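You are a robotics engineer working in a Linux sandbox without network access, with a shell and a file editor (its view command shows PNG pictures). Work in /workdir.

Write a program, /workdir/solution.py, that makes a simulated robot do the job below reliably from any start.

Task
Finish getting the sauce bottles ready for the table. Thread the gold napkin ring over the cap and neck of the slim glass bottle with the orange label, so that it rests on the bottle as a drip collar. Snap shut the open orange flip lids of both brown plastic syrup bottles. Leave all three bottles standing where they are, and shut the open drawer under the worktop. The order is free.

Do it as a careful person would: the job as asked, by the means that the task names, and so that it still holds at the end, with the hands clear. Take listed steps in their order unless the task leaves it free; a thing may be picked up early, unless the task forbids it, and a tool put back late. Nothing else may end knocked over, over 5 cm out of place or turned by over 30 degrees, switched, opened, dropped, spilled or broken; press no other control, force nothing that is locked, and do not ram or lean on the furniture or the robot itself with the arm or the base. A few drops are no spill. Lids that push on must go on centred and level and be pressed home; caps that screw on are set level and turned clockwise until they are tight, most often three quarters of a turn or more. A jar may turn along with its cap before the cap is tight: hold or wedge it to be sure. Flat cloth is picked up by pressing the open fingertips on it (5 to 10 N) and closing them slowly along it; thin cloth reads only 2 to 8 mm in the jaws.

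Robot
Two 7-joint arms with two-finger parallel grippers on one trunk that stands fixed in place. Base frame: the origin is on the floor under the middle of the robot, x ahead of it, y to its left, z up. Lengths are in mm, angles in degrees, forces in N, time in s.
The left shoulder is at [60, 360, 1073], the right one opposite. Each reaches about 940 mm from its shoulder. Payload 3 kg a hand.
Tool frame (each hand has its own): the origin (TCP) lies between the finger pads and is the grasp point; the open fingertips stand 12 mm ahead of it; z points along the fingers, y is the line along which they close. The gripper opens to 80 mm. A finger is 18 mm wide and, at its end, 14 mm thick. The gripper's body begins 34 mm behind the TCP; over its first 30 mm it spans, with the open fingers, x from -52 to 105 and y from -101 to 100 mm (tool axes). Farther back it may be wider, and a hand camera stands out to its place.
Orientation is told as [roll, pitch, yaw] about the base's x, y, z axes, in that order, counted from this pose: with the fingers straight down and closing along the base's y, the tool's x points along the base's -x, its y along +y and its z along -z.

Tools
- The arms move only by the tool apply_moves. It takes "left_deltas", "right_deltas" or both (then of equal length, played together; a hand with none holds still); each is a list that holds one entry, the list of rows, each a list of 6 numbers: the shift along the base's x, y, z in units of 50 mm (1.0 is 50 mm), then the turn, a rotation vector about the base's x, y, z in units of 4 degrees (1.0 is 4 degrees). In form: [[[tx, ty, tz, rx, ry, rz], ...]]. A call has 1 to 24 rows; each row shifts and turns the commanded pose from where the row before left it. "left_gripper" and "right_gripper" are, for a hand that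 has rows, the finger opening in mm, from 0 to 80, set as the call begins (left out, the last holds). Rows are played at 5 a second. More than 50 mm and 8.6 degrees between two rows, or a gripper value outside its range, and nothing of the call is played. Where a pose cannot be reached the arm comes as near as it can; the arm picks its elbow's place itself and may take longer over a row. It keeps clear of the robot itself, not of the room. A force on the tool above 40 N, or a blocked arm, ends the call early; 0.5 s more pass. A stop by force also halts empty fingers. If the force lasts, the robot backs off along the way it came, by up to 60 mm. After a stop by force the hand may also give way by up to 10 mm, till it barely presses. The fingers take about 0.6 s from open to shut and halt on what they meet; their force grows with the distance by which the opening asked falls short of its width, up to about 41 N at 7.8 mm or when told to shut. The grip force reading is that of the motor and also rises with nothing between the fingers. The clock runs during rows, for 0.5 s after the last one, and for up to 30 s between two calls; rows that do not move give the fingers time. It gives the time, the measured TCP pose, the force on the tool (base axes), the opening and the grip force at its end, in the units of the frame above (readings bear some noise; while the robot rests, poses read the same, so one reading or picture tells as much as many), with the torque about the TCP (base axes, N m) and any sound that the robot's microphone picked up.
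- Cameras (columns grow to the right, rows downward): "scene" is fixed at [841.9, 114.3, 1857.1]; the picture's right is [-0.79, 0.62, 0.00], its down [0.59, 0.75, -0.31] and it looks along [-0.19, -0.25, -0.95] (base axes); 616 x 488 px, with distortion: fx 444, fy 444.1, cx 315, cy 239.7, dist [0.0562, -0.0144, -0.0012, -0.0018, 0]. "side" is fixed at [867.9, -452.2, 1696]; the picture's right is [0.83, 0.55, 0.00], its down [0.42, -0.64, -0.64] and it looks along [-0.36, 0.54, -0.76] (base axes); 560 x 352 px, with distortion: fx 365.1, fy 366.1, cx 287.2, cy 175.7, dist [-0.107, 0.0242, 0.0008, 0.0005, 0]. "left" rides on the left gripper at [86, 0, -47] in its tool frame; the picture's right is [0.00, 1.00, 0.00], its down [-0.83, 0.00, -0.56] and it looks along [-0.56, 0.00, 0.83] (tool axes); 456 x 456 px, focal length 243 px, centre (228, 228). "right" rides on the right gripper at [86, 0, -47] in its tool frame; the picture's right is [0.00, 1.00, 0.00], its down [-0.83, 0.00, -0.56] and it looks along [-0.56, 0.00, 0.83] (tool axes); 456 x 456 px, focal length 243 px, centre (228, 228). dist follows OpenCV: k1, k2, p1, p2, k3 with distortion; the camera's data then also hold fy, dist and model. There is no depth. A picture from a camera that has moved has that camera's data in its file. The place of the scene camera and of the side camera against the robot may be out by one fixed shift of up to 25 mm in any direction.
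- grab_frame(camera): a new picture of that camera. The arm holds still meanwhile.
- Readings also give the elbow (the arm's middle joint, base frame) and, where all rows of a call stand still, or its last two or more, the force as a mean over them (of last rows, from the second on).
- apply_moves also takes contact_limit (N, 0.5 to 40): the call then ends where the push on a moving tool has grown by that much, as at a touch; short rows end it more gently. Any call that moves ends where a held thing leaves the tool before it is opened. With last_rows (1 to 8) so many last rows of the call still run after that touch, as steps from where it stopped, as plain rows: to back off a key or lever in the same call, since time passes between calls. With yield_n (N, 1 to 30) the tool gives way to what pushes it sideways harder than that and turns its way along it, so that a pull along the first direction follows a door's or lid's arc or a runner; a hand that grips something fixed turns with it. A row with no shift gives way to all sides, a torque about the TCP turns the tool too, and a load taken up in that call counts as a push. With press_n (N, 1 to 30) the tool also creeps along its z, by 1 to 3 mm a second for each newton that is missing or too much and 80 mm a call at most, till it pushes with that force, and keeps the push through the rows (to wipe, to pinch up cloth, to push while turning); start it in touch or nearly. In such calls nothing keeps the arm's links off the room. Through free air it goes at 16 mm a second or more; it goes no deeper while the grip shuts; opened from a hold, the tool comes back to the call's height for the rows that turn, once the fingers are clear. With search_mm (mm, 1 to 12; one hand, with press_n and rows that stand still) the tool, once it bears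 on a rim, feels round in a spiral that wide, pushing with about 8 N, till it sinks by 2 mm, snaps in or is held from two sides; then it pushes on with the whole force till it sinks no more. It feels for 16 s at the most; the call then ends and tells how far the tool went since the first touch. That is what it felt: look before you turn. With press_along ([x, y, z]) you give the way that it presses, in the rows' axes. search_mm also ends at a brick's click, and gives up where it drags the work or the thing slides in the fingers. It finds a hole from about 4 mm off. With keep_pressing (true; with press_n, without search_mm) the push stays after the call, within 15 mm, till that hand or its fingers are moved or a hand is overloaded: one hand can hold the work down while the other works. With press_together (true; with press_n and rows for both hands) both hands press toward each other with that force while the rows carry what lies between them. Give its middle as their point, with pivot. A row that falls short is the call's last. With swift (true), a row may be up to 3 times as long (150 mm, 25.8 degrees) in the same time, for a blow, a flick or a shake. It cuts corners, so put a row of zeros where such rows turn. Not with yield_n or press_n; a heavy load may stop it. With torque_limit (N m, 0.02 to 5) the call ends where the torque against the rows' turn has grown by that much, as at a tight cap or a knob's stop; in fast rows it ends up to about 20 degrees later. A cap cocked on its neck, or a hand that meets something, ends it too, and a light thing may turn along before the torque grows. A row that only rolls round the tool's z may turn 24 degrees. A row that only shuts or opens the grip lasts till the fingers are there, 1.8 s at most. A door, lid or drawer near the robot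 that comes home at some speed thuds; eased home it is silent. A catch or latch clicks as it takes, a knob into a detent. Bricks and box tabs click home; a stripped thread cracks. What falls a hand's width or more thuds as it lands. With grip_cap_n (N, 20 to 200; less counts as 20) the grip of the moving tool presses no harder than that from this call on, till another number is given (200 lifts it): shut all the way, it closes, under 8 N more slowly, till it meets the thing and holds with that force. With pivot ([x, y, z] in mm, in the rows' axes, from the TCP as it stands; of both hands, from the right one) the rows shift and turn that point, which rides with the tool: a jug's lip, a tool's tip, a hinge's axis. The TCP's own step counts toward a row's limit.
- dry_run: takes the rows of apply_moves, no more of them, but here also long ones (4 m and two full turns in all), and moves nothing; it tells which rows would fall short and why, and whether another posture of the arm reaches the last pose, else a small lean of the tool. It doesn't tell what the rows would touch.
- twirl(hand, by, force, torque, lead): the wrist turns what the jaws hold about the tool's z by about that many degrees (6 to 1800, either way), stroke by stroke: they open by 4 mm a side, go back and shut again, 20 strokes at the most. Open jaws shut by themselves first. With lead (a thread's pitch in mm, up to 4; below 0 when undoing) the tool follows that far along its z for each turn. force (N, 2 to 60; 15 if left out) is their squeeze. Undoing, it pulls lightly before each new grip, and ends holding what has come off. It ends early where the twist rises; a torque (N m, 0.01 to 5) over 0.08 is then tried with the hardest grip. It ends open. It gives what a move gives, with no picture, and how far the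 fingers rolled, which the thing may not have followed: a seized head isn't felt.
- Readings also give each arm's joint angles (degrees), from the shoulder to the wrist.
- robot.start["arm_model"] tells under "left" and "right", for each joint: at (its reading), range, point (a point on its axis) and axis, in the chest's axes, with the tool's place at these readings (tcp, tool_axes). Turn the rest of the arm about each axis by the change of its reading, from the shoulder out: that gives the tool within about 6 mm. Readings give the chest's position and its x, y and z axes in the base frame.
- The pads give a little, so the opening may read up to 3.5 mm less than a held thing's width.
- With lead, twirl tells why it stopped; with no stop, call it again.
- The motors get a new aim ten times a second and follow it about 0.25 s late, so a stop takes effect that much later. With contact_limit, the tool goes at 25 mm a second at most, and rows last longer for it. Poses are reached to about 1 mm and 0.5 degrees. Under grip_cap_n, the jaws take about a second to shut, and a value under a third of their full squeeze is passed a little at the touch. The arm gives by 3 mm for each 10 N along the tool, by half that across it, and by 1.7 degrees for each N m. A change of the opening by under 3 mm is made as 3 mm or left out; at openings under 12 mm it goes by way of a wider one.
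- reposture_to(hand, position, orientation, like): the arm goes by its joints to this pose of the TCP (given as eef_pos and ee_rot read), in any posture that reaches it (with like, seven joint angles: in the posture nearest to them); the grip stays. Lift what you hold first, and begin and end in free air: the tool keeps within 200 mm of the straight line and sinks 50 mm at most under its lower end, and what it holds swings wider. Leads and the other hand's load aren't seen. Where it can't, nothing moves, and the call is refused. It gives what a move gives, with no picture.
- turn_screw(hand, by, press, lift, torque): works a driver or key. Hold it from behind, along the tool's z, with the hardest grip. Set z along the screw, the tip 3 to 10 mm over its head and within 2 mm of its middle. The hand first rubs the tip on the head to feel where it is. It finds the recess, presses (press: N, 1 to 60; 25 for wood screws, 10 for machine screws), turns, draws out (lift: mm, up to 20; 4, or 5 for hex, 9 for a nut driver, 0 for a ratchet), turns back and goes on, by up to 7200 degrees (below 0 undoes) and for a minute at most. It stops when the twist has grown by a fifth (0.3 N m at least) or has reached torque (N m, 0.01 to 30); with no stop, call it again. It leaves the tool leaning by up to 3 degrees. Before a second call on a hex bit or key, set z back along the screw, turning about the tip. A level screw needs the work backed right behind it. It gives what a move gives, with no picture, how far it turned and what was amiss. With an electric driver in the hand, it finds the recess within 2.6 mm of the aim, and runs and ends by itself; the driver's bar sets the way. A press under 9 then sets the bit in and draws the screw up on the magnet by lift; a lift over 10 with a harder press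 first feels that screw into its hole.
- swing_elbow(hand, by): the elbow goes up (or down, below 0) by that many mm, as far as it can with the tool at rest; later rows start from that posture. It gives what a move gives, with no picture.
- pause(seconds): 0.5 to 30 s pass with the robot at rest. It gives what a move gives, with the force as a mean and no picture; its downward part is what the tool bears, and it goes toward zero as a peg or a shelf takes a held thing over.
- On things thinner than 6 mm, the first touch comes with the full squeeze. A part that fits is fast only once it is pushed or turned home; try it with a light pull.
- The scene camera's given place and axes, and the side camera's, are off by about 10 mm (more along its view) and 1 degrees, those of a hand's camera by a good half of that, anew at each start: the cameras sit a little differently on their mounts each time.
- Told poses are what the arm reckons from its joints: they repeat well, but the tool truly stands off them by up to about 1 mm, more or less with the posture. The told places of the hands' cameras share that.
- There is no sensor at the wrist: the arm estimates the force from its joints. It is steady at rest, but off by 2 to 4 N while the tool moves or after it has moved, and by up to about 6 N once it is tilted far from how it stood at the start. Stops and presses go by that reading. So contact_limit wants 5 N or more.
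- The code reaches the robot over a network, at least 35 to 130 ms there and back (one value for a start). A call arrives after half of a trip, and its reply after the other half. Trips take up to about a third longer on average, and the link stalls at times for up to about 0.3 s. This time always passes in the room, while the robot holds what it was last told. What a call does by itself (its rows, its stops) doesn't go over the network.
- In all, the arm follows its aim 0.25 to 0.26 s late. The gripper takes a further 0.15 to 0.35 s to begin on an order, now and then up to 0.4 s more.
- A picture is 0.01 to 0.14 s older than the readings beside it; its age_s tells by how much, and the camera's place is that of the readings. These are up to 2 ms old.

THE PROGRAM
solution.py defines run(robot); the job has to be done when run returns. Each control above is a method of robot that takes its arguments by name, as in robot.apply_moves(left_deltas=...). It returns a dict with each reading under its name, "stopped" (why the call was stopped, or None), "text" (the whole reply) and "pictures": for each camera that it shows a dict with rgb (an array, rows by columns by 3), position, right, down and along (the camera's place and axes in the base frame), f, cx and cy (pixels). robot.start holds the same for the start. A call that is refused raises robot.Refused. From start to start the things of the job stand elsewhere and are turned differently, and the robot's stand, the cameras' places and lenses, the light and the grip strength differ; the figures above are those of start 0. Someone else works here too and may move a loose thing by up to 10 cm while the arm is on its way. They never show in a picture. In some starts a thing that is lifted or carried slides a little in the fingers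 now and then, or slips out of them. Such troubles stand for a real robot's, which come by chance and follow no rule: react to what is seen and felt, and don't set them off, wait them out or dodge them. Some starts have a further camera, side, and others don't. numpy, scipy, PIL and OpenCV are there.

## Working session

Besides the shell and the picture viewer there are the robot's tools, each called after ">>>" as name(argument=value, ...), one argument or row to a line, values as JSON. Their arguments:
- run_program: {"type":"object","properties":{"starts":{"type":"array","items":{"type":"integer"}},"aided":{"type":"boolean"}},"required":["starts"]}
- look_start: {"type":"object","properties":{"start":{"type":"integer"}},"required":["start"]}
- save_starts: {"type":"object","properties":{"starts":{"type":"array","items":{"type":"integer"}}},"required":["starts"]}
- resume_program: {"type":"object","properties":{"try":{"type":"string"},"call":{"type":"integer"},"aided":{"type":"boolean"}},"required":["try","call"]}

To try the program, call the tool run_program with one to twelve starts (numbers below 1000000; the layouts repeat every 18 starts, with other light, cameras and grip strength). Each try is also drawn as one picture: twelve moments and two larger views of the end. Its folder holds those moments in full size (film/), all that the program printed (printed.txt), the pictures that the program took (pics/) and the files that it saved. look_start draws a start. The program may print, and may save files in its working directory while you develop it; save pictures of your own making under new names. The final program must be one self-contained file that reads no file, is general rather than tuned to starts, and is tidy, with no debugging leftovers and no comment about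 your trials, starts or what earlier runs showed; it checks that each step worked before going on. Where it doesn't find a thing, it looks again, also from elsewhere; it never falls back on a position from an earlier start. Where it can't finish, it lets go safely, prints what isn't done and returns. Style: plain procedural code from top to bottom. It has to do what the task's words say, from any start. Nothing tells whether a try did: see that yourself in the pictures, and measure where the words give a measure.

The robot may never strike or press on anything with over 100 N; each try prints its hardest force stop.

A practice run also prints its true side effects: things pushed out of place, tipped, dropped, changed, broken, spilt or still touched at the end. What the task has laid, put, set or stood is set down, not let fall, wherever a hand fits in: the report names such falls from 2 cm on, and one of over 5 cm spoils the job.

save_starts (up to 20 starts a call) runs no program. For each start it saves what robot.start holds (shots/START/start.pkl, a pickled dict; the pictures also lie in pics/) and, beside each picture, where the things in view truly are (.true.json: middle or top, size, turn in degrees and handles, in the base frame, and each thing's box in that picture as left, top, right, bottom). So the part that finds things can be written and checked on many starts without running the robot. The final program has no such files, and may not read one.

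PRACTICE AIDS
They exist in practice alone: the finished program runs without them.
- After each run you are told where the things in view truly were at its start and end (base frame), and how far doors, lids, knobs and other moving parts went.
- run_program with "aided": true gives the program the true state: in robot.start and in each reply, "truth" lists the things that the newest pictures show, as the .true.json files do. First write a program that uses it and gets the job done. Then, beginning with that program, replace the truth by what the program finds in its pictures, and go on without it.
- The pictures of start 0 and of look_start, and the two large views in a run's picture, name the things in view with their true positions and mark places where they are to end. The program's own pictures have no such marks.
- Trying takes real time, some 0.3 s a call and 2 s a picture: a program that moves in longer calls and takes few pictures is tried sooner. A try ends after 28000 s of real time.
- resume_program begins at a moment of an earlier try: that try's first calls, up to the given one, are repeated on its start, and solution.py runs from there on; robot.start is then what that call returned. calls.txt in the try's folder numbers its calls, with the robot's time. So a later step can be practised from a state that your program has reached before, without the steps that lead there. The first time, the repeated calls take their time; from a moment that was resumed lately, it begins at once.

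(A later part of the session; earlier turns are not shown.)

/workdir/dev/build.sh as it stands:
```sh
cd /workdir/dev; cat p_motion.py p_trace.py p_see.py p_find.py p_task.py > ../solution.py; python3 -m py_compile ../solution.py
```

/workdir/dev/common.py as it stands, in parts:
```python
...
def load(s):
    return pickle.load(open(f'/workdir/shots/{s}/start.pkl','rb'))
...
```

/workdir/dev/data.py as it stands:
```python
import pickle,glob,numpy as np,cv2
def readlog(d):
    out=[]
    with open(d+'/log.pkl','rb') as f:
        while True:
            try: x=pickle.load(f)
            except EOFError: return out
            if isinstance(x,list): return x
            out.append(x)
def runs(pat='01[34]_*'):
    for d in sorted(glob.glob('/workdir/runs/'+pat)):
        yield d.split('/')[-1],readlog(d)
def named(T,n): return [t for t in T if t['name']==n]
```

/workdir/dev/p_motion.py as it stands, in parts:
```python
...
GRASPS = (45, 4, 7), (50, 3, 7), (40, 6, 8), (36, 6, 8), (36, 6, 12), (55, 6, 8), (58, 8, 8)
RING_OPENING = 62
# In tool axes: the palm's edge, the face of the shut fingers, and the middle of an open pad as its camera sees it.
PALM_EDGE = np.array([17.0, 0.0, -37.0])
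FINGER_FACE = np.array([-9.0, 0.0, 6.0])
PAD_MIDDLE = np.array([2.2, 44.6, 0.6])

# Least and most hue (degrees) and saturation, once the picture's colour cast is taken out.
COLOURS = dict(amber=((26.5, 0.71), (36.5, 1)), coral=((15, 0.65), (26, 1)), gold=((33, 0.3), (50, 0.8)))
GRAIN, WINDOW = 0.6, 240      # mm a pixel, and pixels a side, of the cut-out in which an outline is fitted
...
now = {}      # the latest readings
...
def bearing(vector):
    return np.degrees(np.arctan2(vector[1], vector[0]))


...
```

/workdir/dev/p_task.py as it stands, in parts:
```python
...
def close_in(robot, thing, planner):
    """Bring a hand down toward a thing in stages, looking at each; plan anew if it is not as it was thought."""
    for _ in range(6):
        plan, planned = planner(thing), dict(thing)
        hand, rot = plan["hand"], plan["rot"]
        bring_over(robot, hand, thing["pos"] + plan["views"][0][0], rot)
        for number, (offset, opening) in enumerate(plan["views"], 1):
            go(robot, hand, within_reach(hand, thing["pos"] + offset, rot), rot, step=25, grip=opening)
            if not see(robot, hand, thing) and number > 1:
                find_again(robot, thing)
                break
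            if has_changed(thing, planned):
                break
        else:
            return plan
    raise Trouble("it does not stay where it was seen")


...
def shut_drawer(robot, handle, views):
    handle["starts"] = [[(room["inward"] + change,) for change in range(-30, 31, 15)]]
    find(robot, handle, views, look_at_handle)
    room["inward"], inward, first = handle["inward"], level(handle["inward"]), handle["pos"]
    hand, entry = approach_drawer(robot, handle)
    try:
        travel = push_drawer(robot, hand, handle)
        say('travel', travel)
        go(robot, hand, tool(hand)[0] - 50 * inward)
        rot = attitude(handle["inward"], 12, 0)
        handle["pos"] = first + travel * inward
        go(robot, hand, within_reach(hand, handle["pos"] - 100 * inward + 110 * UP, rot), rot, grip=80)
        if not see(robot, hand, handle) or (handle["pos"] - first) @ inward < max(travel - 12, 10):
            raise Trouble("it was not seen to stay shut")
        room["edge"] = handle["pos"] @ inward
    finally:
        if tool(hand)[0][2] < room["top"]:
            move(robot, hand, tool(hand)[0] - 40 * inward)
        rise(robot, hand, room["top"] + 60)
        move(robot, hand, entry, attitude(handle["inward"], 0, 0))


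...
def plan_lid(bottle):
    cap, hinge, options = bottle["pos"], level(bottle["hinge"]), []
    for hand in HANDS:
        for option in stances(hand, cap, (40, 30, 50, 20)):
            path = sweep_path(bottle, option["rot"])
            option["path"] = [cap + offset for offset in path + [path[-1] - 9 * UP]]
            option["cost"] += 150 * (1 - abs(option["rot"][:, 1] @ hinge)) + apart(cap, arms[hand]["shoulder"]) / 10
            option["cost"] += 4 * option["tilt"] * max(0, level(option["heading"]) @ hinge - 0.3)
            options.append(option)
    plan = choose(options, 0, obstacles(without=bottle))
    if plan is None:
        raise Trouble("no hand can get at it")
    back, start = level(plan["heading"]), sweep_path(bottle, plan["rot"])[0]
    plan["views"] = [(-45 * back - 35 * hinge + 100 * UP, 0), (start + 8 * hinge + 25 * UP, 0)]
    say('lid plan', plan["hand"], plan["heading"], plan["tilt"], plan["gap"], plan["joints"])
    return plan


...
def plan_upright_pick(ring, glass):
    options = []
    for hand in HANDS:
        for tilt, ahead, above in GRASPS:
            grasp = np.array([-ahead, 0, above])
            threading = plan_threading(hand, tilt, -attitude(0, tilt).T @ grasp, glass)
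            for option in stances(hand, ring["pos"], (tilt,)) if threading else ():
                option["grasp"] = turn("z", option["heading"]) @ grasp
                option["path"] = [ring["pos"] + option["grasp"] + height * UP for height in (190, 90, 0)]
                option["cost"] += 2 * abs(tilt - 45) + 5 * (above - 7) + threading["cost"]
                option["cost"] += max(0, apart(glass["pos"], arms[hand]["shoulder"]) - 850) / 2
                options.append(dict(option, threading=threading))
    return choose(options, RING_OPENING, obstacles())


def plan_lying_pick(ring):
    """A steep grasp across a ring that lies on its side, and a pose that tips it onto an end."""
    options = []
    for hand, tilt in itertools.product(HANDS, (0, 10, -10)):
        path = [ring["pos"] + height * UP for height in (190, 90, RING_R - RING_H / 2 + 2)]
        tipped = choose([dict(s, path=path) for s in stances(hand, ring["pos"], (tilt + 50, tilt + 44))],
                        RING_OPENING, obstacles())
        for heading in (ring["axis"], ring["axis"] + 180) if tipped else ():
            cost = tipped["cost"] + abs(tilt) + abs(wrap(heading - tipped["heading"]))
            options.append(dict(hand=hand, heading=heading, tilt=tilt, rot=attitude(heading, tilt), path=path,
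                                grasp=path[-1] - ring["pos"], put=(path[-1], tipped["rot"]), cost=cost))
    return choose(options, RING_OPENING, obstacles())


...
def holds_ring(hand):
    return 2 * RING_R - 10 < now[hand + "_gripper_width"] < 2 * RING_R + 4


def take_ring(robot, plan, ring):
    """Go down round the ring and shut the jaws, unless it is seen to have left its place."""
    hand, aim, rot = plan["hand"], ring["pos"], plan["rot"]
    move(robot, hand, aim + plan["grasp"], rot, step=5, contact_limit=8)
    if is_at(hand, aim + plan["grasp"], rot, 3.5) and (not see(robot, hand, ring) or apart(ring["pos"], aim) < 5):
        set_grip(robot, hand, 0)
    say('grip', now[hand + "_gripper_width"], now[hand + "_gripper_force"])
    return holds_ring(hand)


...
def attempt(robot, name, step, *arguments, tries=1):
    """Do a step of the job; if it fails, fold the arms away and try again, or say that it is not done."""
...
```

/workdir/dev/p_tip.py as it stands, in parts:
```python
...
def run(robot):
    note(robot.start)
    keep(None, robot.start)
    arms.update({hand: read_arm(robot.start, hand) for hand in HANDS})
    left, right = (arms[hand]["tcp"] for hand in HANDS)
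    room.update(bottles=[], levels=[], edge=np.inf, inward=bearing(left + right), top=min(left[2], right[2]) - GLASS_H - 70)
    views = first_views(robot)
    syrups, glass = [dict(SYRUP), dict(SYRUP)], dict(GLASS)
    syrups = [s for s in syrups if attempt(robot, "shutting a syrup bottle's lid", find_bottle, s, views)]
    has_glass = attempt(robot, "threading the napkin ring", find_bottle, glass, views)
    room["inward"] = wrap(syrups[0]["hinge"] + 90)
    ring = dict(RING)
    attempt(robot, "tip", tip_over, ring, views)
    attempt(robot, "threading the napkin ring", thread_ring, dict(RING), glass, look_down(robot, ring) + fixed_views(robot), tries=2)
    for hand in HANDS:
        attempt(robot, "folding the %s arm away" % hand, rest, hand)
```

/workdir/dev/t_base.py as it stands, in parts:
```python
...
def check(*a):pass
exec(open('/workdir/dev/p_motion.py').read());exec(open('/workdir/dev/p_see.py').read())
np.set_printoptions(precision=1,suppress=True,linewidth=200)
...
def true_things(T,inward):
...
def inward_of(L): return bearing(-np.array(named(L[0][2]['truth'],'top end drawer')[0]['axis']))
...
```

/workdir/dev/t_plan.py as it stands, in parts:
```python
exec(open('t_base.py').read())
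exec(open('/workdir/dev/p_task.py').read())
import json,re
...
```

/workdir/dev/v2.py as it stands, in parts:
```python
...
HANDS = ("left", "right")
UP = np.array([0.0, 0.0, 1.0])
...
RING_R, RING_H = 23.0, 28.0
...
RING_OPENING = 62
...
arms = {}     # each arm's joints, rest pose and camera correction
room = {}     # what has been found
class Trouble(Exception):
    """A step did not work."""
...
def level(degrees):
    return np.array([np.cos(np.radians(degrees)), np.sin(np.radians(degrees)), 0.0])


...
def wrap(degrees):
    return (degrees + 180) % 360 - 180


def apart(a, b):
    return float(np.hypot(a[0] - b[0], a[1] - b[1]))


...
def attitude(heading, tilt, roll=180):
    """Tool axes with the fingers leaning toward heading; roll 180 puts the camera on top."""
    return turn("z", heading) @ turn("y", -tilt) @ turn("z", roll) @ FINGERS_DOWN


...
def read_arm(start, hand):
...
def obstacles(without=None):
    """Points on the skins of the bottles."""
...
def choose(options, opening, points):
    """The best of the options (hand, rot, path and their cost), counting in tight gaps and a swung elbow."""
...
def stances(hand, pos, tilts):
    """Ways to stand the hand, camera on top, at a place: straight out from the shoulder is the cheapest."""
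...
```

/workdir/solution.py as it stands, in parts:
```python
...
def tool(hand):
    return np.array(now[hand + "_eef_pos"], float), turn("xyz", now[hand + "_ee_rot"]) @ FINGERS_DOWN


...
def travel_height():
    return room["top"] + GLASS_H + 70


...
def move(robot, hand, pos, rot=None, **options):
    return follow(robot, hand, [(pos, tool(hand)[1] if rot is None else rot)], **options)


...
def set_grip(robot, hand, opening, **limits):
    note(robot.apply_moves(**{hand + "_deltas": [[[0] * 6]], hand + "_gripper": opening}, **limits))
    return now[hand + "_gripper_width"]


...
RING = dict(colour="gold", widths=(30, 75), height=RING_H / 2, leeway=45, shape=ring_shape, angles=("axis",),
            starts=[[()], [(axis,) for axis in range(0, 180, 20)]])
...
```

View /tmp/v.png

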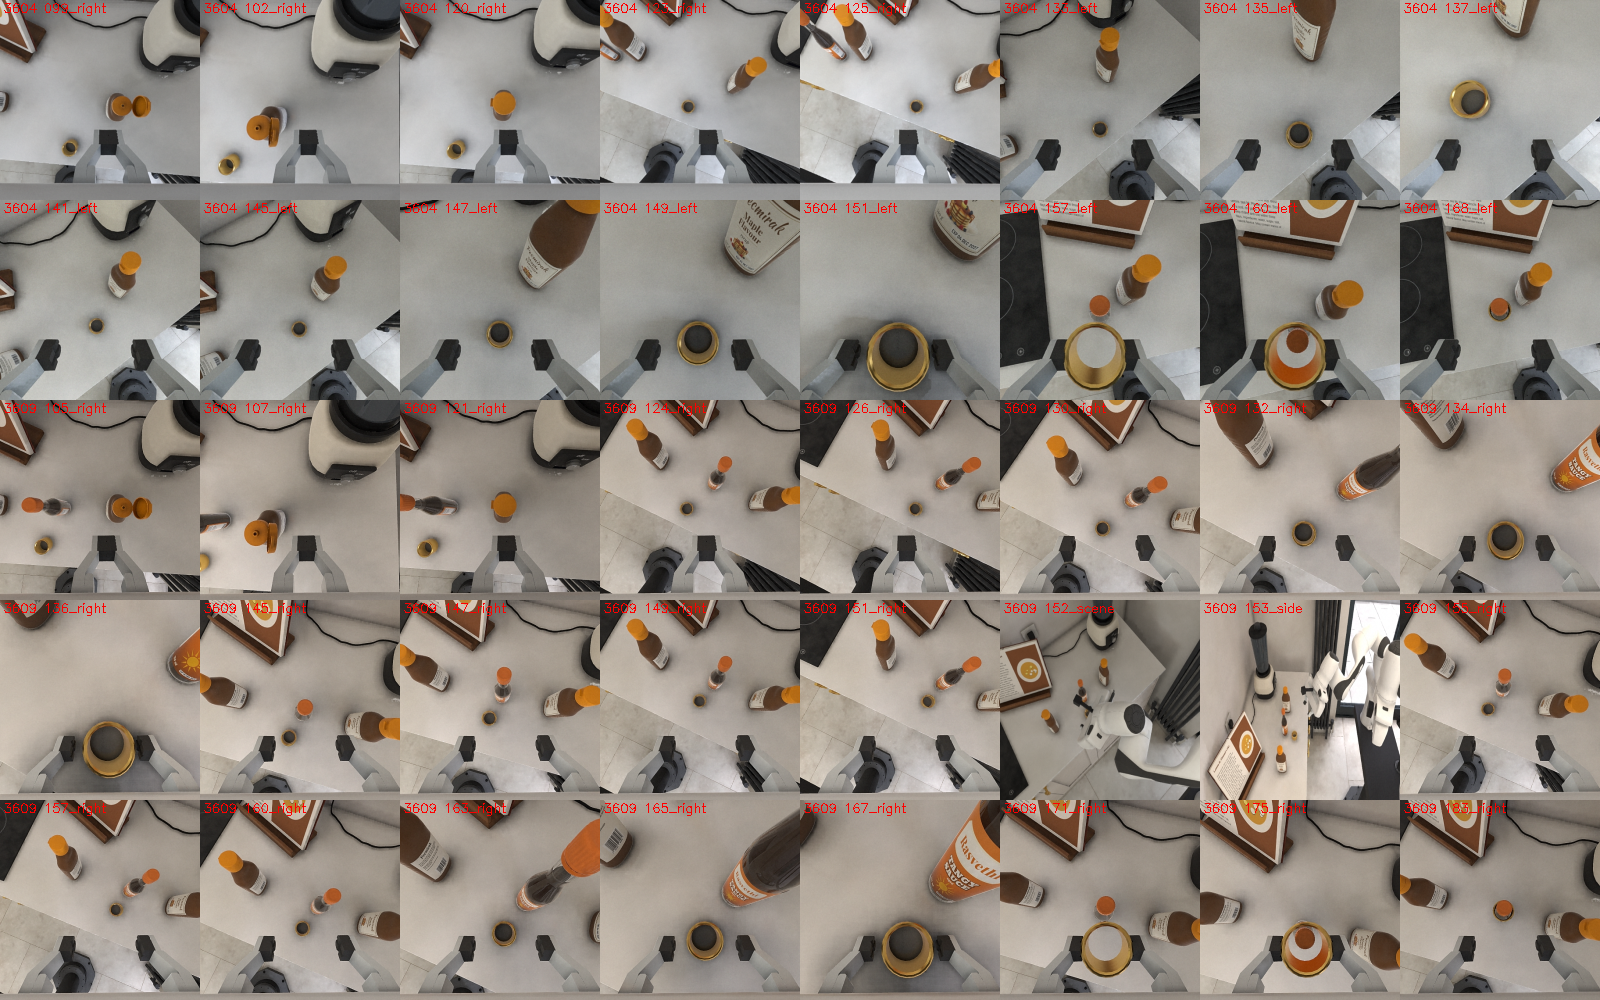

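```bash
cd /workdir/dev; cp p_task.py p_task_v2.py; python3 - <<'E'
s=open('p_task.py').read()
a=s.index('def plan_lying_pick');b=s.index('    if plan is None:\n        raise Trouble("no hand can get at it")\n    plan["views"] = [(plan["grasp"]')
new='''def better_places(ring, glass):
    """Places on the worktop, near the ring or where it first stood, from which it could be taken for threading."""
    around = [ring["pos"] + 90 * level(room["inward"] + side) for side in (180, 135, -135, 90, -90, 45, -45)]
    for place in [ring["pos"], ring["home"]] + [p for p in around if p @ level(room["inward"]) > room["edge"] + 70]:
        if all(apart(place, b["pos"]) > 70 for b in room["bottles"]) and plan_upright_pick(dict(pos=place), glass):
            yield place


def plan_put(ring, place):
    """A grasp of the ring, and a pose that leaves it standing at the place; from its side it is tipped onto an end."""
    lying, options, points = ring["axis"] is not None, [], obstacles()
    grasp = (RING_R - RING_H / 2 + 2 if lying else 4) * UP
    pick, put = ([pos + 190 * UP, pos + 90 * UP, pos + grasp] for pos in (ring["pos"], place))
    for hand, tilt in itertools.product(HANDS, range(-20, 51, 10)):
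        tilts = [tilt + tip for tip in (50, 44, -50, -44) if -20 <= tilt + tip <= 60] if lying else [tilt]
        down = choose([dict(stance, path=put) for stance in stances(hand, place, tilts)], RING_OPENING, points)
        if down:
            for heading in ring["axis"] + np.array([0, 180]) if lying else down["heading"] + np.arange(-60, 61, 10):
                cost = down["cost"] + abs(tilt) + abs(wrap(heading - down["heading"]))
                options.append(dict(hand=hand, heading=heading, tilt=tilt, rot=attitude(heading, tilt), path=pick,
                                    grasp=grasp, put=(put[-1], down["rot"]), cost=cost))
    return choose(options, RING_OPENING, points)


def plan_pick(ring, glass):
    """A grasp of the ring, either for threading it or for putting it down so that it can be taken for that."""
    plan = plan_upright_pick(ring, glass) if ring["axis"] is None else None
    plan = plan or next(filter(None, (plan_put(ring, place) for place in better_places(ring, glass))), None)
'''
open('p_task.py','w').write(s[:a]+new+s[b:])
E
cat > t_lie.py <<'E'
exec(open('t_base.py').read())
exec(open('/workdir/dev/p_task_v2.py').read())
old=plan_lying_pick
exec(open('/workdir/dev/p_task.py').read())
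rng=np.random.default_rng(int(sys.argv[1]))
import os
if os.path.exists('/tmp/lay.pkl'): LAY=pickle.load(open('/tmp/lay.pkl','rb'))
else:
    LAY={}
    for d in sorted(glob.glob('/workdir/runs/01[34]_*')):
        n=int(d.split('start')[1]);L=readlog(d);T={}
        for t,c,r in L:
            for x in r['truth']:
                if x['name'] in('napkin ring','tangy sauce bottle') or 'flip lid' in x['name']: T.setdefault(x['name'],x)
        LAY[n]=(true_things(list(T.values()),inward_of(L)),inward_of(L))
    pickle.dump(LAY,open('/tmp/lay.pkl','wb'))
tot=o=nw=0
for n,(T,inw) in sorted(LAY.items()):
    st=pickle.load(open(f'/workdir/shots/{n}/start.pkl','rb'))
    for h in HANDS: arms[h]=read_arm(st,h)
    B=[dict(pos=p,hinge=a[0],lid=0) for k,p,a in T if k=='syrup'];g=[dict(pos=p) for k,p,a in T if k=='glass'][0];r0=[p for k,p,a in T if k=='ring'][0]
    room.update(bottles=B+[g],top=910,inward=inw,edge=B[0]['pos']@level(inw)-205)
    for i in range(int(sys.argv[2])):
        while True:
            end=g['pos']-45*level(inw);p=r0+rng.uniform(0,1)*(end-r0)+rng.normal(0,35,3);p[2]=924
            if all(apart(p,b['pos'])>(58 if 'lid' in b else 48) for b in room['bottles']) and p@level(inw)>room['edge']+50: break
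        ring=dict(pos=p,axis=rng.uniform(0,180),home=r0)
        if n==2 and i==0: ring.update(pos=np.array([614,466,924.]),axis=25.)
        a=old(ring);t=time.process_time()
        try: b=plan_pick(ring,g)
        except Trouble: b=None
        tot+=1;o+=bool(a);nw+=bool(b)
        print(n,p[:2].round(),'axis',round(wrap(2*(ring['axis']-inw))/2),'near',sorted(round(apart(p,x['pos'])) for x in room['bottles'])[:2],'old',bool(a),'new',b and (b['hand'],round(wrap(b['heading']-inw)),b['tilt'],round(b['gap']),round(apart(b['put'][0],p))),round(time.process_time()-t),'s',flush=True)
print(tot,o,nw)
E
timeout 560 python3 t_lie.py 1 2
```

```text
0 [735. 149.] axis 56 near [92, 125] old True new ('left', 56, 0, 7, 0) 3 s
0 [695. 178.] axis 5 near [125, 152] old True new ('left', 5, 30, 27, 0) 1 s
1 [841.  27.] axis 55 near [56, 159] old False new None 23 s
1 [809.  24.] axis 47 near [83, 162] old False new ('left', 47, 50, 39, 90) 10 s
2 [576. 581.] axis -20 near [87, 149] old False new ('left', 160, -20, 10, 121) 4 s
2 [576. 523.] axis -50 near [91, 120] old True new ('left', 130, -10, 23, 0) 3 s
3 [880. -42.] axis -70 near [63, 114] old False new None 16 s
3 [727. -31.] axis 47 near [153, 212] old True new ('right', 47, 0, 22, 0) 3 s
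4 [720. 168.] axis 27 near [74, 105] old True new ('left', 27, 50, 30, 0) 3 s
4 [754. 169.] axis -36 near [53, 74] old False new None 10 s
5 [579. 569.] axis -67 near [154, 188] old False new ('left', 113, 30, 33, 0) 3 s
5 [503. 543.] axis 85 near [96, 176] old False new ('left', -95, 30, 29, 128) 5 s
6 [730. 107.] axis -30 near [88, 95] old False new None 8 s
6 [834. 201.] axis 57 near [67, 226] old False new None 6 s
7 [850.  53.] axis 47 near [76, 136] old False new ('right', 47, 50, 33, 188) 7 s
7 [699.  -8.] axis -49 near [228, 228] old True new ('left', -49, 0, 95, 0) 3 s
8 [794. -42.] axis -34 near [109, 126] old False new ('left', 146, -20, 50, 0) 5 s
8 [783. -94.] axis 44 near [69, 130] old False new None 24 s
9 [746. -38.] axis -54 near [135, 213] old True new ('left', -54, 10, 44, 0) 2 s
9 [761. -61.] axis 82 near [115, 219] old False new None 10 s
10 [825.  84.] axis 81 near [49, 101] old False new None 8 s
10 [714. 140.] axis 57 near [116, 172] old True new ('left', 57, 0, 17, 0) 2 s
11 [402. 669.] axis -83 near [63, 113] old False new None 8 s
11 [427. 611.] axis 45 near [89, 102] old False new ('left', 45, 50, 18, 0) 2 s
12 [716. 173.] axis -89 near [166, 202] old True new ('left', -89, -10, 43, 0) 1 s
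12 [752.  18.] axis 27 near [67, 207] old True new ('right', 27, 10, 10, 114) 1 s
13 [655. 493.] axis -23 near [55, 82] old False new None 4 s
13 [578. 488.] axis -74 near [101, 151] old True new ('left', 106, -20, 16, 0) 1 s
14 [ 733. -159.] axis -65 near [104, 227] old True new ('right', -65, 0, 24, 0) 1 s
14 [ 666. -116.] axis 89 near [183, 184] old True new ('right', 89, 0, 55, 0) 1 s
15 [681.  83.] axis 38 near [75, 232] old True new ('left', 38, 50, 32, 0) 2 s
15 [695. 213.] axis 67 near [108, 144] old True new ('left', 67, -10, 32, 0) 1 s
16 [777.  -7.] axis 70 near [96, 196] old False new None 10 s
16 [769.  68.] axis -72 near [128, 139] old True new ('left', 108, -10, 26, 0) 1 s
17 [743. -17.] axis 6 near [87, 198] old False new None 11 s
17 [667. -16.] axis -31 near [70, 242] old True new ('left', -31, 10, 13, 34) 2 s
36 17 24
```

```bash
cd /workdir/dev; python3 - <<'E'
s=open('p_task.py').read()
a=s.index('def better_places');b=s.index('    if plan is None:\n        raise Trouble("no hand can get at it")\n    plan["views"] = [(plan["grasp"]')
new='''def better_places(ring, glass, space):
    """Places near the ring, or where it first stood, with that much space round them and fit for the upright pick."""
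    around = [ring["pos"] + 90 * level(room["inward"] + side) for side in (180, 135, -135, 90, -90, 45, -45)]
    for place in [ring["pos"], ring["home"]] + [p for p in around if p @ level(room["inward"]) > room["edge"] + 70]:
        if all(apart(place, b["pos"]) > space for b in room["bottles"]) and plan_upright_pick(dict(pos=place), glass):
            yield place


def plan_put(ring, hold, place):
    """A grasp of the ring in that hold, and a pose in which to put it down at the place."""
    grasp, options, points = hold["above"] * UP, [], obstacles()
    pick, put = ([pos + 190 * UP, pos + 90 * UP, pos + grasp] for pos in (ring["pos"], place))
    for hand, tilt in itertools.product(HANDS, range(-20, 51, 10)):
        tilts = [tilt + tip for tip in hold["tips"] if -20 <= tilt + tip <= 60]
        down = choose([dict(stance, path=put) for stance in stances(hand, place, tilts)], RING_OPENING, points)
        for side in hold["sides"] if down else ():
            heading = side + (down["heading"] if ring["axis"] is None else ring["axis"])
            options.append(dict(hand=hand, heading=heading, tilt=tilt, rot=attitude(heading, tilt), path=pick,
                                grasp=grasp, width=hold["width"], put=(put[-1], down["rot"]),
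                                cost=down["cost"] + abs(tilt) + abs(wrap(heading - down["heading"]))))
    return choose(options, RING_OPENING, points)


def plan_pick(ring, glass):
    """A grasp of the ring, either for threading it or for putting it down so that it can be taken for that."""
    upright = ring["axis"] is None
    puts = (plan_put(ring, hold, place) for hold in (UPRIGHT_HOLDS if upright else LYING_HOLDS)
            for place in better_places(ring, glass, hold["space"]))
    plan = (upright and plan_upright_pick(ring, glass)) or next(filter(None, puts), None)
'''
s=s[:a]+new+s[b:]
s=s.replace('''    return 2 * RING_R - 10 < now[hand + "_gripper_width"] < 2 * RING_R + 4
''','''    return -10 < now[hand + "_gripper_width"] - arms[hand]["load_width"] < 4
''')
s=s.replace('''    hand, aim, rot = plan["hand"], ring["pos"], plan["rot"]
''','''    hand, aim, rot = plan["hand"], ring["pos"], plan["rot"]
    arms[hand]["load_width"] = plan["width"]
''')
s=s.replace("options.append(dict(option, threading=threading))","options.append(dict(option, threading=threading, width=2 * RING_R))")
s=s.replace("    for _ in range(6):\n        plan = close_in(robot, ring,","    for _ in range(8):\n        plan = close_in(robot, ring,")
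open('p_task.py','w').write(s)
s=open('p_motion.py').read()
s=s.replace('''RING_OPENING = 62
''','''RING_OPENING = 62
# Ways to hold the ring only to put it down better: the width in the jaws, the TCP's height over the upright ring's
# middle, the sides to come from, how far to tip the hand, and the space wanted from the bottles. A ring on its side
# is taken across and tipped onto an end, or first moved into the open by its rims.
UPRIGHT_HOLDS = [dict(width=2 * RING_R, above=4, sides=range(-60, 61, 10), tips=(0,), space=70)]
LYING_HOLDS = [dict(width=2 * RING_R, above=11, sides=(0, 180), tips=(50, 44, -50, -44), space=70),
               dict(width=RING_H, above=27, sides=(90, -90), tips=(0,), space=130)]
''')
open('p_motion.py','w').write(s)
s=open('t_lie.py').read()
s=s.replace("a=old(ring);","a=0;").replace("round(apart(b['put'][0],p)))","round(apart(b['put'][0],p)),b['width'])")
s=s.replace("        tot+=1;","""        if b and b['width']<30:
            r2=dict(pos=np.r_[b['put'][0][:2],924],axis=bearing(b['put'][1][:,1]),home=r0)
            try: c=plan_pick(r2,g);print('    then',c['hand'],round(wrap(c['heading']-inw)),c['tilt'],round(c['gap']),c['width'])
            except Trouble: print('    then none')
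        tot+=1;""")
open('t_lie.py','w').write(s)
E
timeout 570 python3 t_lie.py 1 2
```

```text
0 [735. 149.] axis 56 near [92, 125] old False new ('left', 56, 0, 7, 0, 46.0) 3 s
0 [695. 178.] axis 5 near [125, 152] old False new ('left', 5, 30, 27, 0, 46.0) 1 s
1 [841.  27.] axis 55 near [56, 159] old False new None 34 s
1 [809.  24.] axis 47 near [83, 162] old False new ('left', 47, 50, 39, 90, 46.0) 10 s
2 [576. 581.] axis -20 near [87, 149] old False new ('left', 160, -20, 10, 121, 46.0) 4 s
2 [576. 523.] axis -50 near [91, 120] old False new ('left', 130, -10, 23, 0, 46.0) 3 s
3 [880. -42.] axis -70 near [63, 114] old False new None 19 s
3 [727. -31.] axis 47 near [153, 212] old False new ('right', 47, 0, 22, 0, 46.0) 3 s
4 [720. 168.] axis 27 near [74, 105] old False new ('left', 27, 50, 30, 0, 46.0) 4 s
4 [754. 169.] axis -36 near [53, 74] old False new None 15 s
5 [579. 569.] axis -67 near [154, 188] old False new ('left', 113, 30, 33, 0, 46.0) 3 s
5 [503. 543.] axis 85 near [96, 176] old False new ('left', -95, 30, 29, 128, 46.0) 5 s
6 [730. 107.] axis -30 near [88, 95] old False new None 8 s
6 [834. 201.] axis 57 near [67, 226] old False new None 7 s
7 [850.  53.] axis 47 near [76, 136] old False new ('right', 47, 50, 33, 188, 46.0) 6 s
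7 [699.  -8.] axis -49 near [228, 228] old False new ('left', -49, 0, 95, 0, 46.0) 3 s
8 [794. -42.] axis -34 near [109, 126] old False new ('left', 146, -20, 50, 0, 46.0) 5 s
    then right 58 0 12 46.0
8 [783. -94.] axis 44 near [69, 130] old False new ('left', -46, 50, 21, 76, 28.0) 33 s
9 [746. -38.] axis -54 near [135, 213] old False new ('left', -54, 10, 44, 0, 46.0) 2 s
    then right -115 -10 10 46.0
9 [761. -61.] axis 82 near [115, 219] old False new ('left', -8, 30, 36, 33, 28.0) 14 s
10 [825.  84.] axis 81 near [49, 101] old False new None 10 s
10 [714. 140.] axis 57 near [116, 172] old False new ('left', 57, 0, 17, 0, 46.0) 2 s
11 [402. 669.] axis -83 near [63, 113] old False new None 10 s
11 [427. 611.] axis 45 near [89, 102] old False new ('left', 45, 50, 18, 0, 46.0) 2 s
12 [716. 173.] axis -89 near [166, 202] old False new ('left', -89, -10, 43, 0, 46.0) 1 s
12 [752.  18.] axis 27 near [67, 207] old False new ('right', 27, 10, 10, 114, 46.0) 1 s
13 [655. 493.] axis -23 near [55, 82] old False new None 5 s
13 [578. 488.] axis -74 near [101, 151] old False new ('left', 106, -20, 16, 0, 46.0) 1 s
14 [ 733. -159.] axis -65 near [104, 227] old False new ('right', -65, 0, 24, 0, 46.0) 1 s
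14 [ 666. -116.] axis 89 near [183, 184] old False new ('right', 89, 0, 55, 0, 46.0) 1 s
15 [681.  83.] axis 38 near [75, 232] old False new ('left', 38, 50, 32, 0, 46.0) 2 s
15 [695. 213.] axis 67 near [108, 144] old False new ('left', 67, -10, 32, 0, 46.0) 2 s
    then right 64 0 63 46.0
16 [777.  -7.] axis 70 near [96, 196] old False new ('left', -20, 30, 17, 90, 28.0) 12 s
16 [769.  68.] axis -72 near [128, 139] old False new ('left', 108, -10, 26, 0, 46.0) 1 s
    then left -53 0 15 46.0
17 [743. -17.] axis 6 near [87, 198] old False new ('left', 96, -10, 25, 90, 28.0) 15 s
17 [667. -16.] axis -31 near [70, 242] old False new ('left', -31, 10, 13, 34, 46.0) 2 s
36 0 28
```

```bash
cd /workdir/dev; cat p_resume.py; ls ../runs/026_start3602/
```

```text
class Wrapped:
    def __init__(self, robot, start):
        self.robot, self.start = robot, start
    def __getattr__(self, name):
        return getattr(self.robot, name)


def run(robot):
    import pickle
    saved = dict(arm_model={"left": {"at": [-7.88, -37.09, -7.45, 113.44, -4.62, 103.32, -14.91], "range": [[-164.0, 164.0], [-99.0, 99.0], [-164.0, 164.0], [6.0, 174.0], [-164.0, 164.0], [-33.0, 179.0], [-209.0, 119.0]], "point": [[60.0, 360.0, 0.0], [60.0, 360.0, 0.0], [-128.8, 333.9, 252.1], [-65.6, 353.4, 301.4], [275.3, 451.0, 470.3], [275.3, 451.0, 470.3], [360.5, 473.7, 363.3]], "axis": [[0.0, 0.0, -1.0], [-0.1371, 0.9906, 0.0], [0.5974, 0.0827, -0.7977], [-0.2384, 0.968, -0.0782], [-0.9401, -0.2502, -0.2314], [-0.2572, 0.9664, 0.0001], [-0.0009, -0.0003, 1.0]], "slides": [false, false, false, false, false, false, false], "tcp": [360.5, 473.7, 263.3], "tool_axes": [[-1.0, 0.0001, -0.0009], [0.0001, 1.0, 0.0003], [0.0009, 0.0003, -1.0]]}, "right": {"at": [39.52, 12.84, 2.72, 74.79, -0.61, 92.51, 42.11], "range":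 [[-164.0, 164.0], [-99.0, 99.0], [-164.0, 164.0], [6.0, 174.0], [-164.0, 164.0], [-33.0, 179.0], [-209.0, 119.0]], "point": [[60.0, -360.0, 0.0], [60.0, -360.0, 0.0], [114.2, -315.3, 308.1], [173.7, -261.2, 289.8], [456.2, -6.7, 388.2], [456.2, -6.7, 388.2], [521.3, 52.2, 281.0]], "axis": [[0.0, 0.0, 1.0], [-0.6364, 0.7714, 0.0], [0.1715, 0.1415, 0.975], [-0.6713, 0.7411, 0.0105], [0.7408, 0.6704, 0.0415], [-0.671, 0.7415, -0.0001], [-0.0016, -0.0016, -1.0]], "slides": [false, false, false, false, false, false, false], "tcp": [521.1, 52.1, 181.0], "tool_axes": [[-1.0, -0.0006, 0.0016], [-0.0006, 1.0, -0.0016], [-0.0016, -0.0016, -1.0]]}}) if "arm_model" not in robot.start else robot.start
    start = dict(robot.start, arm_model=saved["arm_model"])
    start["pictures"] = {c: robot.grab_frame(camera=c)["pictures"][c] for c in ("scene",)}
    robot = Wrapped(robot, start)
    note(robot.start)
    arms.update({hand: read_arm(robot.start, hand) for hand in HANDS})
    left, right = (arms[hand]["tcp"] for hand in HANDS)
    room.update(bottles=[], levels=[], inward=45, top=min(left[2], right[2]) - GLASS_H - 70)
    for hand in HANDS:
        arms[hand]["facing"] = 16
    views = first_views(robot)
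    syrups, glass = [dict(SYRUP), dict(SYRUP)], dict(GLASS)
    syrups = [s for s in syrups if attempt(robot, "shutting a syrup bottle's lid", find_bottle, s, views)]
    has_glass = attempt(robot, "threading the napkin ring", find_bottle, glass, views)
    for s in syrups:
        s["hinge"] = -45
    say("TIPPED")
    attempt(robot, "threading the napkin ring", thread_ring, dict(RING), glass, views)
    for hand in HANDS:
        attempt(robot, "folding the %s arm away" % hand, rest, hand)
calls.txt
film
film.png
pics
printed.txt
solution.py
```

```bash
cd /workdir/dev; python3 - <<'E'
s=open('p_resume.py').read()
s=s.replace('levels=[], inward=45','levels=[], edge=625, inward=45')
s=s.replace('thread_ring, dict(RING), glass, views)','thread_ring, dict(RING, home=np.array([459, 572, 924.])), glass, views, tries=2)')
open('p_resume.py','w').write(s)
E
sh build.sh; cat p_resume.py >> ../solution.py
```

```text
(no output)
```

>>> resume_program(
  try="026_start3602",
  call=127,
  aided=true,
)

```text
start 3602: the program ran to its end; ended at 400 s after 123 calls; force stops 0; side effects: none; picture: runs/027_start3602/film.png
truly, at the start (base frame, mm): napkin ring middle [459.0, 572.0, 924.0], turned 62.0 degrees; tangy sauce bottle middle [660.0, 556.0, 1001.0], turned -12.0 degrees; top end drawer middle [644.0, 351.0, 796.0], slid to 140.0 (shut 0.0, open 420.0); maple flavour bottle flip lid middle [434.0, 726.0, 1094.0], turned to 110.0 degrees (shut 0.0, open 150.0); second maple flavour bottle flip lid middle [710.0, 464.0, 1094.0], turned to 110.0 degrees (shut 0.0, open 150.0); lid middle [660.0, 556.0, 1087.0], turned -12.0 degrees; maple flavour bottle middle [689.0, 484.0, 993.0], turned -135.0 degrees; maple flavour bottle middle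 [414.0, 746.0, 993.0], turned -135.0 degrees
truly, at the end (base frame, mm): napkin ring middle [660.0, 556.0, 1032.0], turned -147.0 degrees; tangy sauce bottle middle [660.0, 556.0, 1001.0], turned -12.0 degrees; top end drawer middle [743.0, 450.0, 796.0], slid to 0.0 (shut 0.0, open 420.0); maple flavour bottle flip lid middle [413.0, 746.0, 1081.0], turned to -0.0 degrees (shut 0.0, open 150.0); second maple flavour bottle flip lid middle [690.0, 486.0, 1081.0], turned to -0.0 degrees (shut 0.0, open 150.0); lid middle [660.0, 556.0, 1087.0], turned -12.0 degrees
truly, parts that move: top end drawer slides from 0 (shut) to 420 (open) mm: 140 at the start, 0 to 140 on the way, 0 at the end; maple flavour bottle flip lid turns from 0 (shut) to 150 (open) degrees: 110 at the start, -0 to 110 on the way, -0 at the end; second maple flavour bottle flip lid turns from 0 (shut) to 150 (open) degrees: 110 at the start, -0 to 110 on the way, -0 at the end; blender speed dial turns from 0 (shut) to 120 (open) degrees: 0 at the start, 0 to 0 on the way, 0 at the end; hob plus key slides from 0 (shut) to 2 (open) mm: -0 at the start, -0 to -0 on the way, -0 at the end; hob minus key slides from 0 (shut) to 2 (open) mm: -0 at the start, -0 to -0 on the way, -0 at the end; third end drawer slides from 0 (shut) to 420 (open) mm: 0 at the start, 0 to 0 on the way, 0 at the end
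```

```bash
cd /workdir; sed -n '/TIPPED/,$p' runs/027_start3602/trace.txt | cut -c1-200 | grep -v "^   sight\|  pic\|^likely" | head -150
```

```text
TIPPED
   ERR napkin ring [-2.0, 0.7, 4.4] 90
   l 249.5 [577.8, 409.5, 1202.1] err 0.7 q [-14, -26, 8, 141, -1, 25, -173] sw -24 F [-0.1, 0.2, -1.6] w 79.9   
   l 250.7 [558.4, 507.9, 1202.4] err 0.7 q [-10, -26, -6, 141, 3, 25, -188] sw 17 F [0.4, -1.8, -0.9] w 79.9   
   ERR napkin ring [-1.0, -1.5, -7.9] 90
pick plan left 68.4 20 3.7 [-3.8, 8.5, -4.4, 129.5, -29.5, 35.5, -96.5] th None None None None
   l 280.5 [613.5, 464.5, 1166.7] err 0.7 q [-30, -6, 24, 114, -17, 63, -111] sw -12 F [-0.2, 0.1, -0.6] w 79.9   
   l 282.0 [612.8, 464.4, 1192.0] err 0.2 q [-30, -7, 23, 111, -16, 66, -113] sw -13 F [1.4, -0.2, -0.4] w 62.2 {'left_gripper': 62}  
   ERR napkin ring [0.8, -0.3, -5.9] 90
   l 283.9 [614.2, 465.7, 1062.3] err 0.7 q [-30, -1, 23, 124, -23, 49, -105] sw -2 F [0.2, 0.6, -0.2] w 62.2 {'left_gripper': 62}  
   ERR napkin ring [0.7, -0.3, -5.9] 90
   l 285.3 [614.7, 465.5, 992.1] err 0.2 q [-29, 5, 22, 128, -30, 42, -98] sw 10 F [0.8, -0.6, 0.3] w 62.2 {'left_gripper': 62}  
   ERR napkin ring [1.4, 0.9, -5.9] 90
   l 287.9 [616.0, 467.3, 952.4] err 0.8 q [-28, 10, 20, 128, -35, 37, -93] sw 16 F [0.3, 0.2, -0.3] w 62.2 {'contact_limit': 8}  
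   ERR napkin ring [1.4, 2.1, -5.9] 90
grip 27.4 43.9
way [972, 972, 1077]
dry 6 every row is in reach
   l 295.1 [459.0, 571.9, 975.5] err 0.5 q [-26, -14, -2, 157, -6, 17, -171] sw 3 F [-0.4, -1.1, -1.1] w 27.4   
   l 297.8 [459.1, 571.9, 952.4] err 4.4 q [-26, -10, -3, 158, -7, 12, -170] sw 3 F [-0.4, 0.4, 0.7] w 27.4 {'contact_limit': 6} stopped in row 10 (left hand): the force on the tool changed by as muc 
   l 302.5 [458.5, 571.7, 1126.8] err 0.6 q [-24, -29, -3, 146, -4, 44, -172] sw 11 F [0.6, -1.3, -1.3] w 62.5   
   l 303.5 [458.9, 571.8, 1166.6] err 0.6 q [-23, -31, -4, 141, -5, 50, -172] sw 13 F [1.6, 0.0, -0.9] w 62.5   
   l 306.0 [579.7, 410.7, 1202.0] err 1.1 q [-12, -25, 6, 140, -3, 25, -172] sw -17 F [-0.2, -0.1, -1.2] w 62.5   
   l 307.4 [562.2, 509.1, 1201.6] err 0.9 q [-11, -25, -6, 140, 3, 25, -188] sw 16 F [0.8, -1.3, -1.8] w 62.5   
   l 308.9 [580.9, 409.6, 1202.6] err 1.0 q [-12, -25, 6, 140, -3, 25, -172] sw -17 F [1.0, -1.3, -1.6] w 62.5   
   l 310.9 [562.8, 507.8, 1202.2] err 1.4 q [-10, -25, -6, 140, 2, 25, -188] sw 17 F [-0.7, -0.8, -1.8] w 62.5   
   l 312.3 [654.6, 424.8, 1202.9] err 0.8 q [-11, -12, 4, 128, -6, 24, -171] sw -5 F [-0.6, -0.3, -2.1] w 62.5   
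   l 313.7 [634.6, 523.4, 1201.6] err 1.0 q [-9, -12, -7, 128, 5, 24, -189] sw 8 F [1.6, -1.4, -1.8] w 62.5   
   ERR napkin ring [-8.0, 3.9, -10.8] 90
   l 316.2 [433.9, 509.2, 1201.9] err 0.2 q [-24, -50, 4, 157, -4, 33, -170] sw -22 F [0.7, -0.8, -1.3] w 62.5   
   l 317.5 [384.7, 597.4, 1202.3] err 0.9 q [-27, -51, -10, 157, -6, 33, -183] sw 65 F [0.9, -1.9, -0.8] w 62.5   
   ERR napkin ring [-0.2, -1.5, -5.2] 90
pick plan left 121.3 0 49.0 [-27.8, -4.2, 0.0, 146.2, -0.0, 38.1, -86.5] th None None None None
   l 322.7 [385.1, 598.0, 1236.2] err 1.1 q [-26, -51, -10, 152, -6, 38, -183] sw 67 F [0.8, -0.8, -0.9] w 62.5   
   l 327.8 [559.3, 503.0, 1292.9] err 0.5 q [-19, -5, 3, 92, 0, 93, 0] sw -1 F [-0.5, -1.0, -1.7] w 62.5 swing  
   l 330.9 [457.5, 569.5, 1166.8] err 0.8 q [-13, -20, -13, 126, -5, 75, -82] sw 28 F [0.3, -0.6, -0.2] w 62.5   
   l 331.6 [456.5, 569.9, 1176.1] err 0.5 q [-13, -21, -13, 124, -5, 76, -82] sw 28 F [-0.3, -0.6, -1.1] w 62.5 {'left_gripper': 62}  
   ERR napkin ring [1.0, 0.8, -5.9] 90
   l 333.6 [458.6, 571.2, 1046.0] err 0.9 q [-13, -16, -15, 139, -5, 56, -82] sw 22 F [-0.1, -0.2, 0.2] w 62.5 {'left_gripper': 62}  
   ERR napkin ring [-0.2, 2.0, -5.9] 90
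   l 334.9 [456.3, 573.1, 975.6] err 0.7 q [-12, -9, -16, 144, -3, 44, -85] sw 14 F [0.4, -0.9, 0.1] w 62.5 {'left_gripper': 62}  
   ERR napkin ring [-1.2, 1.5, -5.9] 90
   l 337.3 [455.9, 573.2, 936.7] err 1.0 q [-12, -4, -16, 146, -2, 39, -85] sw 7 F [-0.1, -0.3, 0.0] w 62.5 {'contact_limit': 8}  
   ERR napkin ring [-1.0, 1.7, -5.9] 90
grip 41.8 45.1
way [956]
dry 4 every row is in reach
   l 342.9 [456.9, 568.9, 960.3] err 1.0 q [-20, -11, -3, 155, -96, 34, -50] sw 3 F [1.6, -0.3, -1.1] w 41.8   
   l 345.4 [456.9, 569.7, 939.5] err 6.4 q [-20, -7, -3, 154, -100, 34, -45] sw 2 F [2.0, -2.6, 0.6] w 41.8 {'contact_limit': 6} stopped in row 10 (left hand): the force on the tool changed by as muc 
   l 350.1 [456.6, 569.5, 1126.9] err 0.4 q [-15, -32, -5, 152, -65, 42, -88] sw 18 F [1.1, -0.2, -1.8] w 61.8   
   l 351.3 [456.7, 569.4, 1236.8] err 0.3 q [-11, -38, -5, 142, -54, 53, -103] sw 25 F [1.0, -0.3, -1.0] w 61.8   
   l 353.8 [559.8, 502.9, 1292.5] err 0.5 q [-14, -29, -2, 133, -2, 31, -178] sw 7 F [-0.2, -0.2, -1.7] w 61.8 swing  
   l 355.3 [440.5, 507.7, 1202.2] err 0.6 q [-22, -49, 2, 156, -6, 32, -168] sw -11 F [0.4, -0.1, -0.3] w 61.8   
   l 356.6 [392.3, 595.6, 1201.7] err 0.5 q [-24, -50, -12, 157, -8, 33, -181] sw 72 F [0.9, -0.9, -1.6] w 61.8   
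   ERR napkin ring [-1.3, -0.8, 21.2] 0
   l 358.4 [436.6, 498.5, 1202.1] err 0.4 q [-22, -50, 2, 157, -7, 34, -168] sw -16 F [0.5, -1.1, -1.7] w 61.8   
   l 359.6 [391.4, 586.6, 1202.5] err 0.8 q [-23, -51, -12, 157, -8, 34, -182] sw 77 F [0.6, -0.5, -1.5] w 61.8   
   ERR napkin ring [-0.3, -1.9, 0.2] 0
pick plan left 63.1 45 110.8 [-50.2, -8.5, 24.7, 154.7, -100.4, 23.1, -47.8] th 13.9 50 1 11.4
   l 364.8 [453.0, 558.9, 1166.7] err 0.5 q [-52, -43, 29, 154, -15, 29, -130] sw -132 F [0.2, -1.8, 0.3] w 61.8   
   l 365.5 [453.1, 557.8, 1172.0] err 0.8 q [-52, -44, 28, 154, -15, 30, -130] sw -132 F [1.8, -0.7, -1.0] w 61.8 {'left_gripper': 62}  
   ERR napkin ring [0.1, -1.3, 1.1] 0
   l 367.6 [452.5, 559.7, 1042.1] err 1.0 q [-67, -37, 46, 163, -23, 10, -115] sw -146 F [0.3, 0.9, 0.4] w 61.8 {'left_gripper': 62}  
   ERR napkin ring [0.1, -1.2, 1.1] 0
   l 368.9 [454.1, 559.3, 971.7] err 0.9 q [-90, -37, 69, 165, -27, -4, -104] sw -183 F [0.7, -0.7, 1.1] w 61.8 {'left_gripper': 62}  
   ERR napkin ring [0.4, -1.1, 1.1] 0
   l 371.2 [452.5, 558.8, 932.0] err 1.2 q [-102, -40, 83, 165, -27, -13, -99] sw -208 F [1.1, -0.2, -0.2] w 61.8 {'contact_limit': 8}  
   ERR napkin ring [0.4, -1.1, 1.1] 0
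grip 42.2 44.7
way [952, 952, 982, 982, 1012, 1012, 1132, 1132, 1147]
dry 13 every row is in reach
   l 379.6 [611.9, 542.9, 1140.2] err 1.0 q [13, -12, -34, 141, -16, -1, -173] sw 36 F [-0.6, -0.8, -1.2] w 42.2   
   held 87 [-1.2, 1.8, 10.7] 42.2
   ERR napkin ring [-0.5, -1.0, -0.6] 5
   ERR tangy sauce bottle [0.0, -2.6, 1.1] 0
   l 381.3 [652.8, 553.4, 1140.8] err 0.4 q [32, -5, -50, 134, -1, 0, -185] sw 22 F [-0.3, -0.7, -1.1] w 41.8   
dry 1 every row is in reach
   held 87 [-1.5, 2.0, 10.7] 41.8
   ERR napkin ring [-0.7, -1.7, -0.2] 5
   l 382.5 [652.4, 553.5, 1132.2] err 0.9 q [38, -5, -55, 134, 5, -2, -190] sw 21 F [0.8, -1.1, -1.6] w 41.8   
   l 387.8 [652.4, 553.1, 1042.4] err 0.6 q [119, -10, -134, 138, 11, -15, -197] sw 36 F [0.3, -1.4, -1.6] w 41.8 {'contact_limit': 7}  
   l 391.1 [653.2, 553.1, 1127.9] err 1.1 q [50, -6, -69, 134, -10, -2, -178] sw 30 F [0.7, -1.2, -1.8] w 61.8   
   l 392.6 [653.4, 551.7, 1166.4] err 1.6 q [38, -10, -57, 132, -19, 4, -170] sw 42 F [0.0, -0.1, -1.3] w 61.8   
   l 393.7 [610.8, 542.1, 1167.1] err 1.0 q [22, -17, -44, 138, -33, 5, -160] sw 64 F [-0.7, -1.0, -0.9] w 61.8   
collar 46 [0.2, 1.1, 0.0]
   l 395.5 [611.2, 542.8, 1237.0] err 0.8 q [25, -23, -42, 132, -31, 17, -163] sw 86 F [0.0, -1.2, -0.9] w 61.8   
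   l 400.1 [367.5, 447.9, 1402.3] err 0.6 q [-15, -31, -1, 98, 0, 112, 0] sw 3 F [-0.1, -1.6, -0.8] w 61.8 swing  
```

```bash
cd /workdir/dev; python3 - <<'E'
s=open('p_task.py').read()
s=s.replace('''        finally:
            set_grip(robot, hand, RING_OPENING)
            move(robot, hand, np.r_[tool(hand)[0][:2], max(tool(hand)[0][2], travel_height() - 40)], step=12)
''','''        finally:
            set_grip(robot, hand, RING_OPENING)
            x, y, z = tool(hand)[0]
            ring["pos"] = np.array([x, y, ring["pos"][2]])
            move(robot, hand, np.array([x, y, max(z, travel_height() - 40)]), step=12)
''')
open('p_task.py','w').write(s)
s=open('p_tip.py').read()
s=s.replace('''    ring = dict(RING)
    attempt(robot, "tip", tip_over, ring, views)
''','''    ring = dict(RING)
    room["edge"] = syrups[0]["pos"] @ level(room["inward"]) - 205
    LYING_HOLDS[0]["tips"] = (-50, -44)
    if not attempt(robot, "tip", tip_over, ring, views):
        global plan_upright_pick
        plain, first = plan_upright_pick, ring["pos"].copy()
        plan_upright_pick = lambda r, g: None if apart(r["pos"], first) < 30 else plain(r, g)
''')
open('p_tip.py','w').write(s)
E
sh build.sh; cat p_tip.py >> ../solution.py; python3 -m py_compile ../solution.py && echo ok
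```

```text
ok
```

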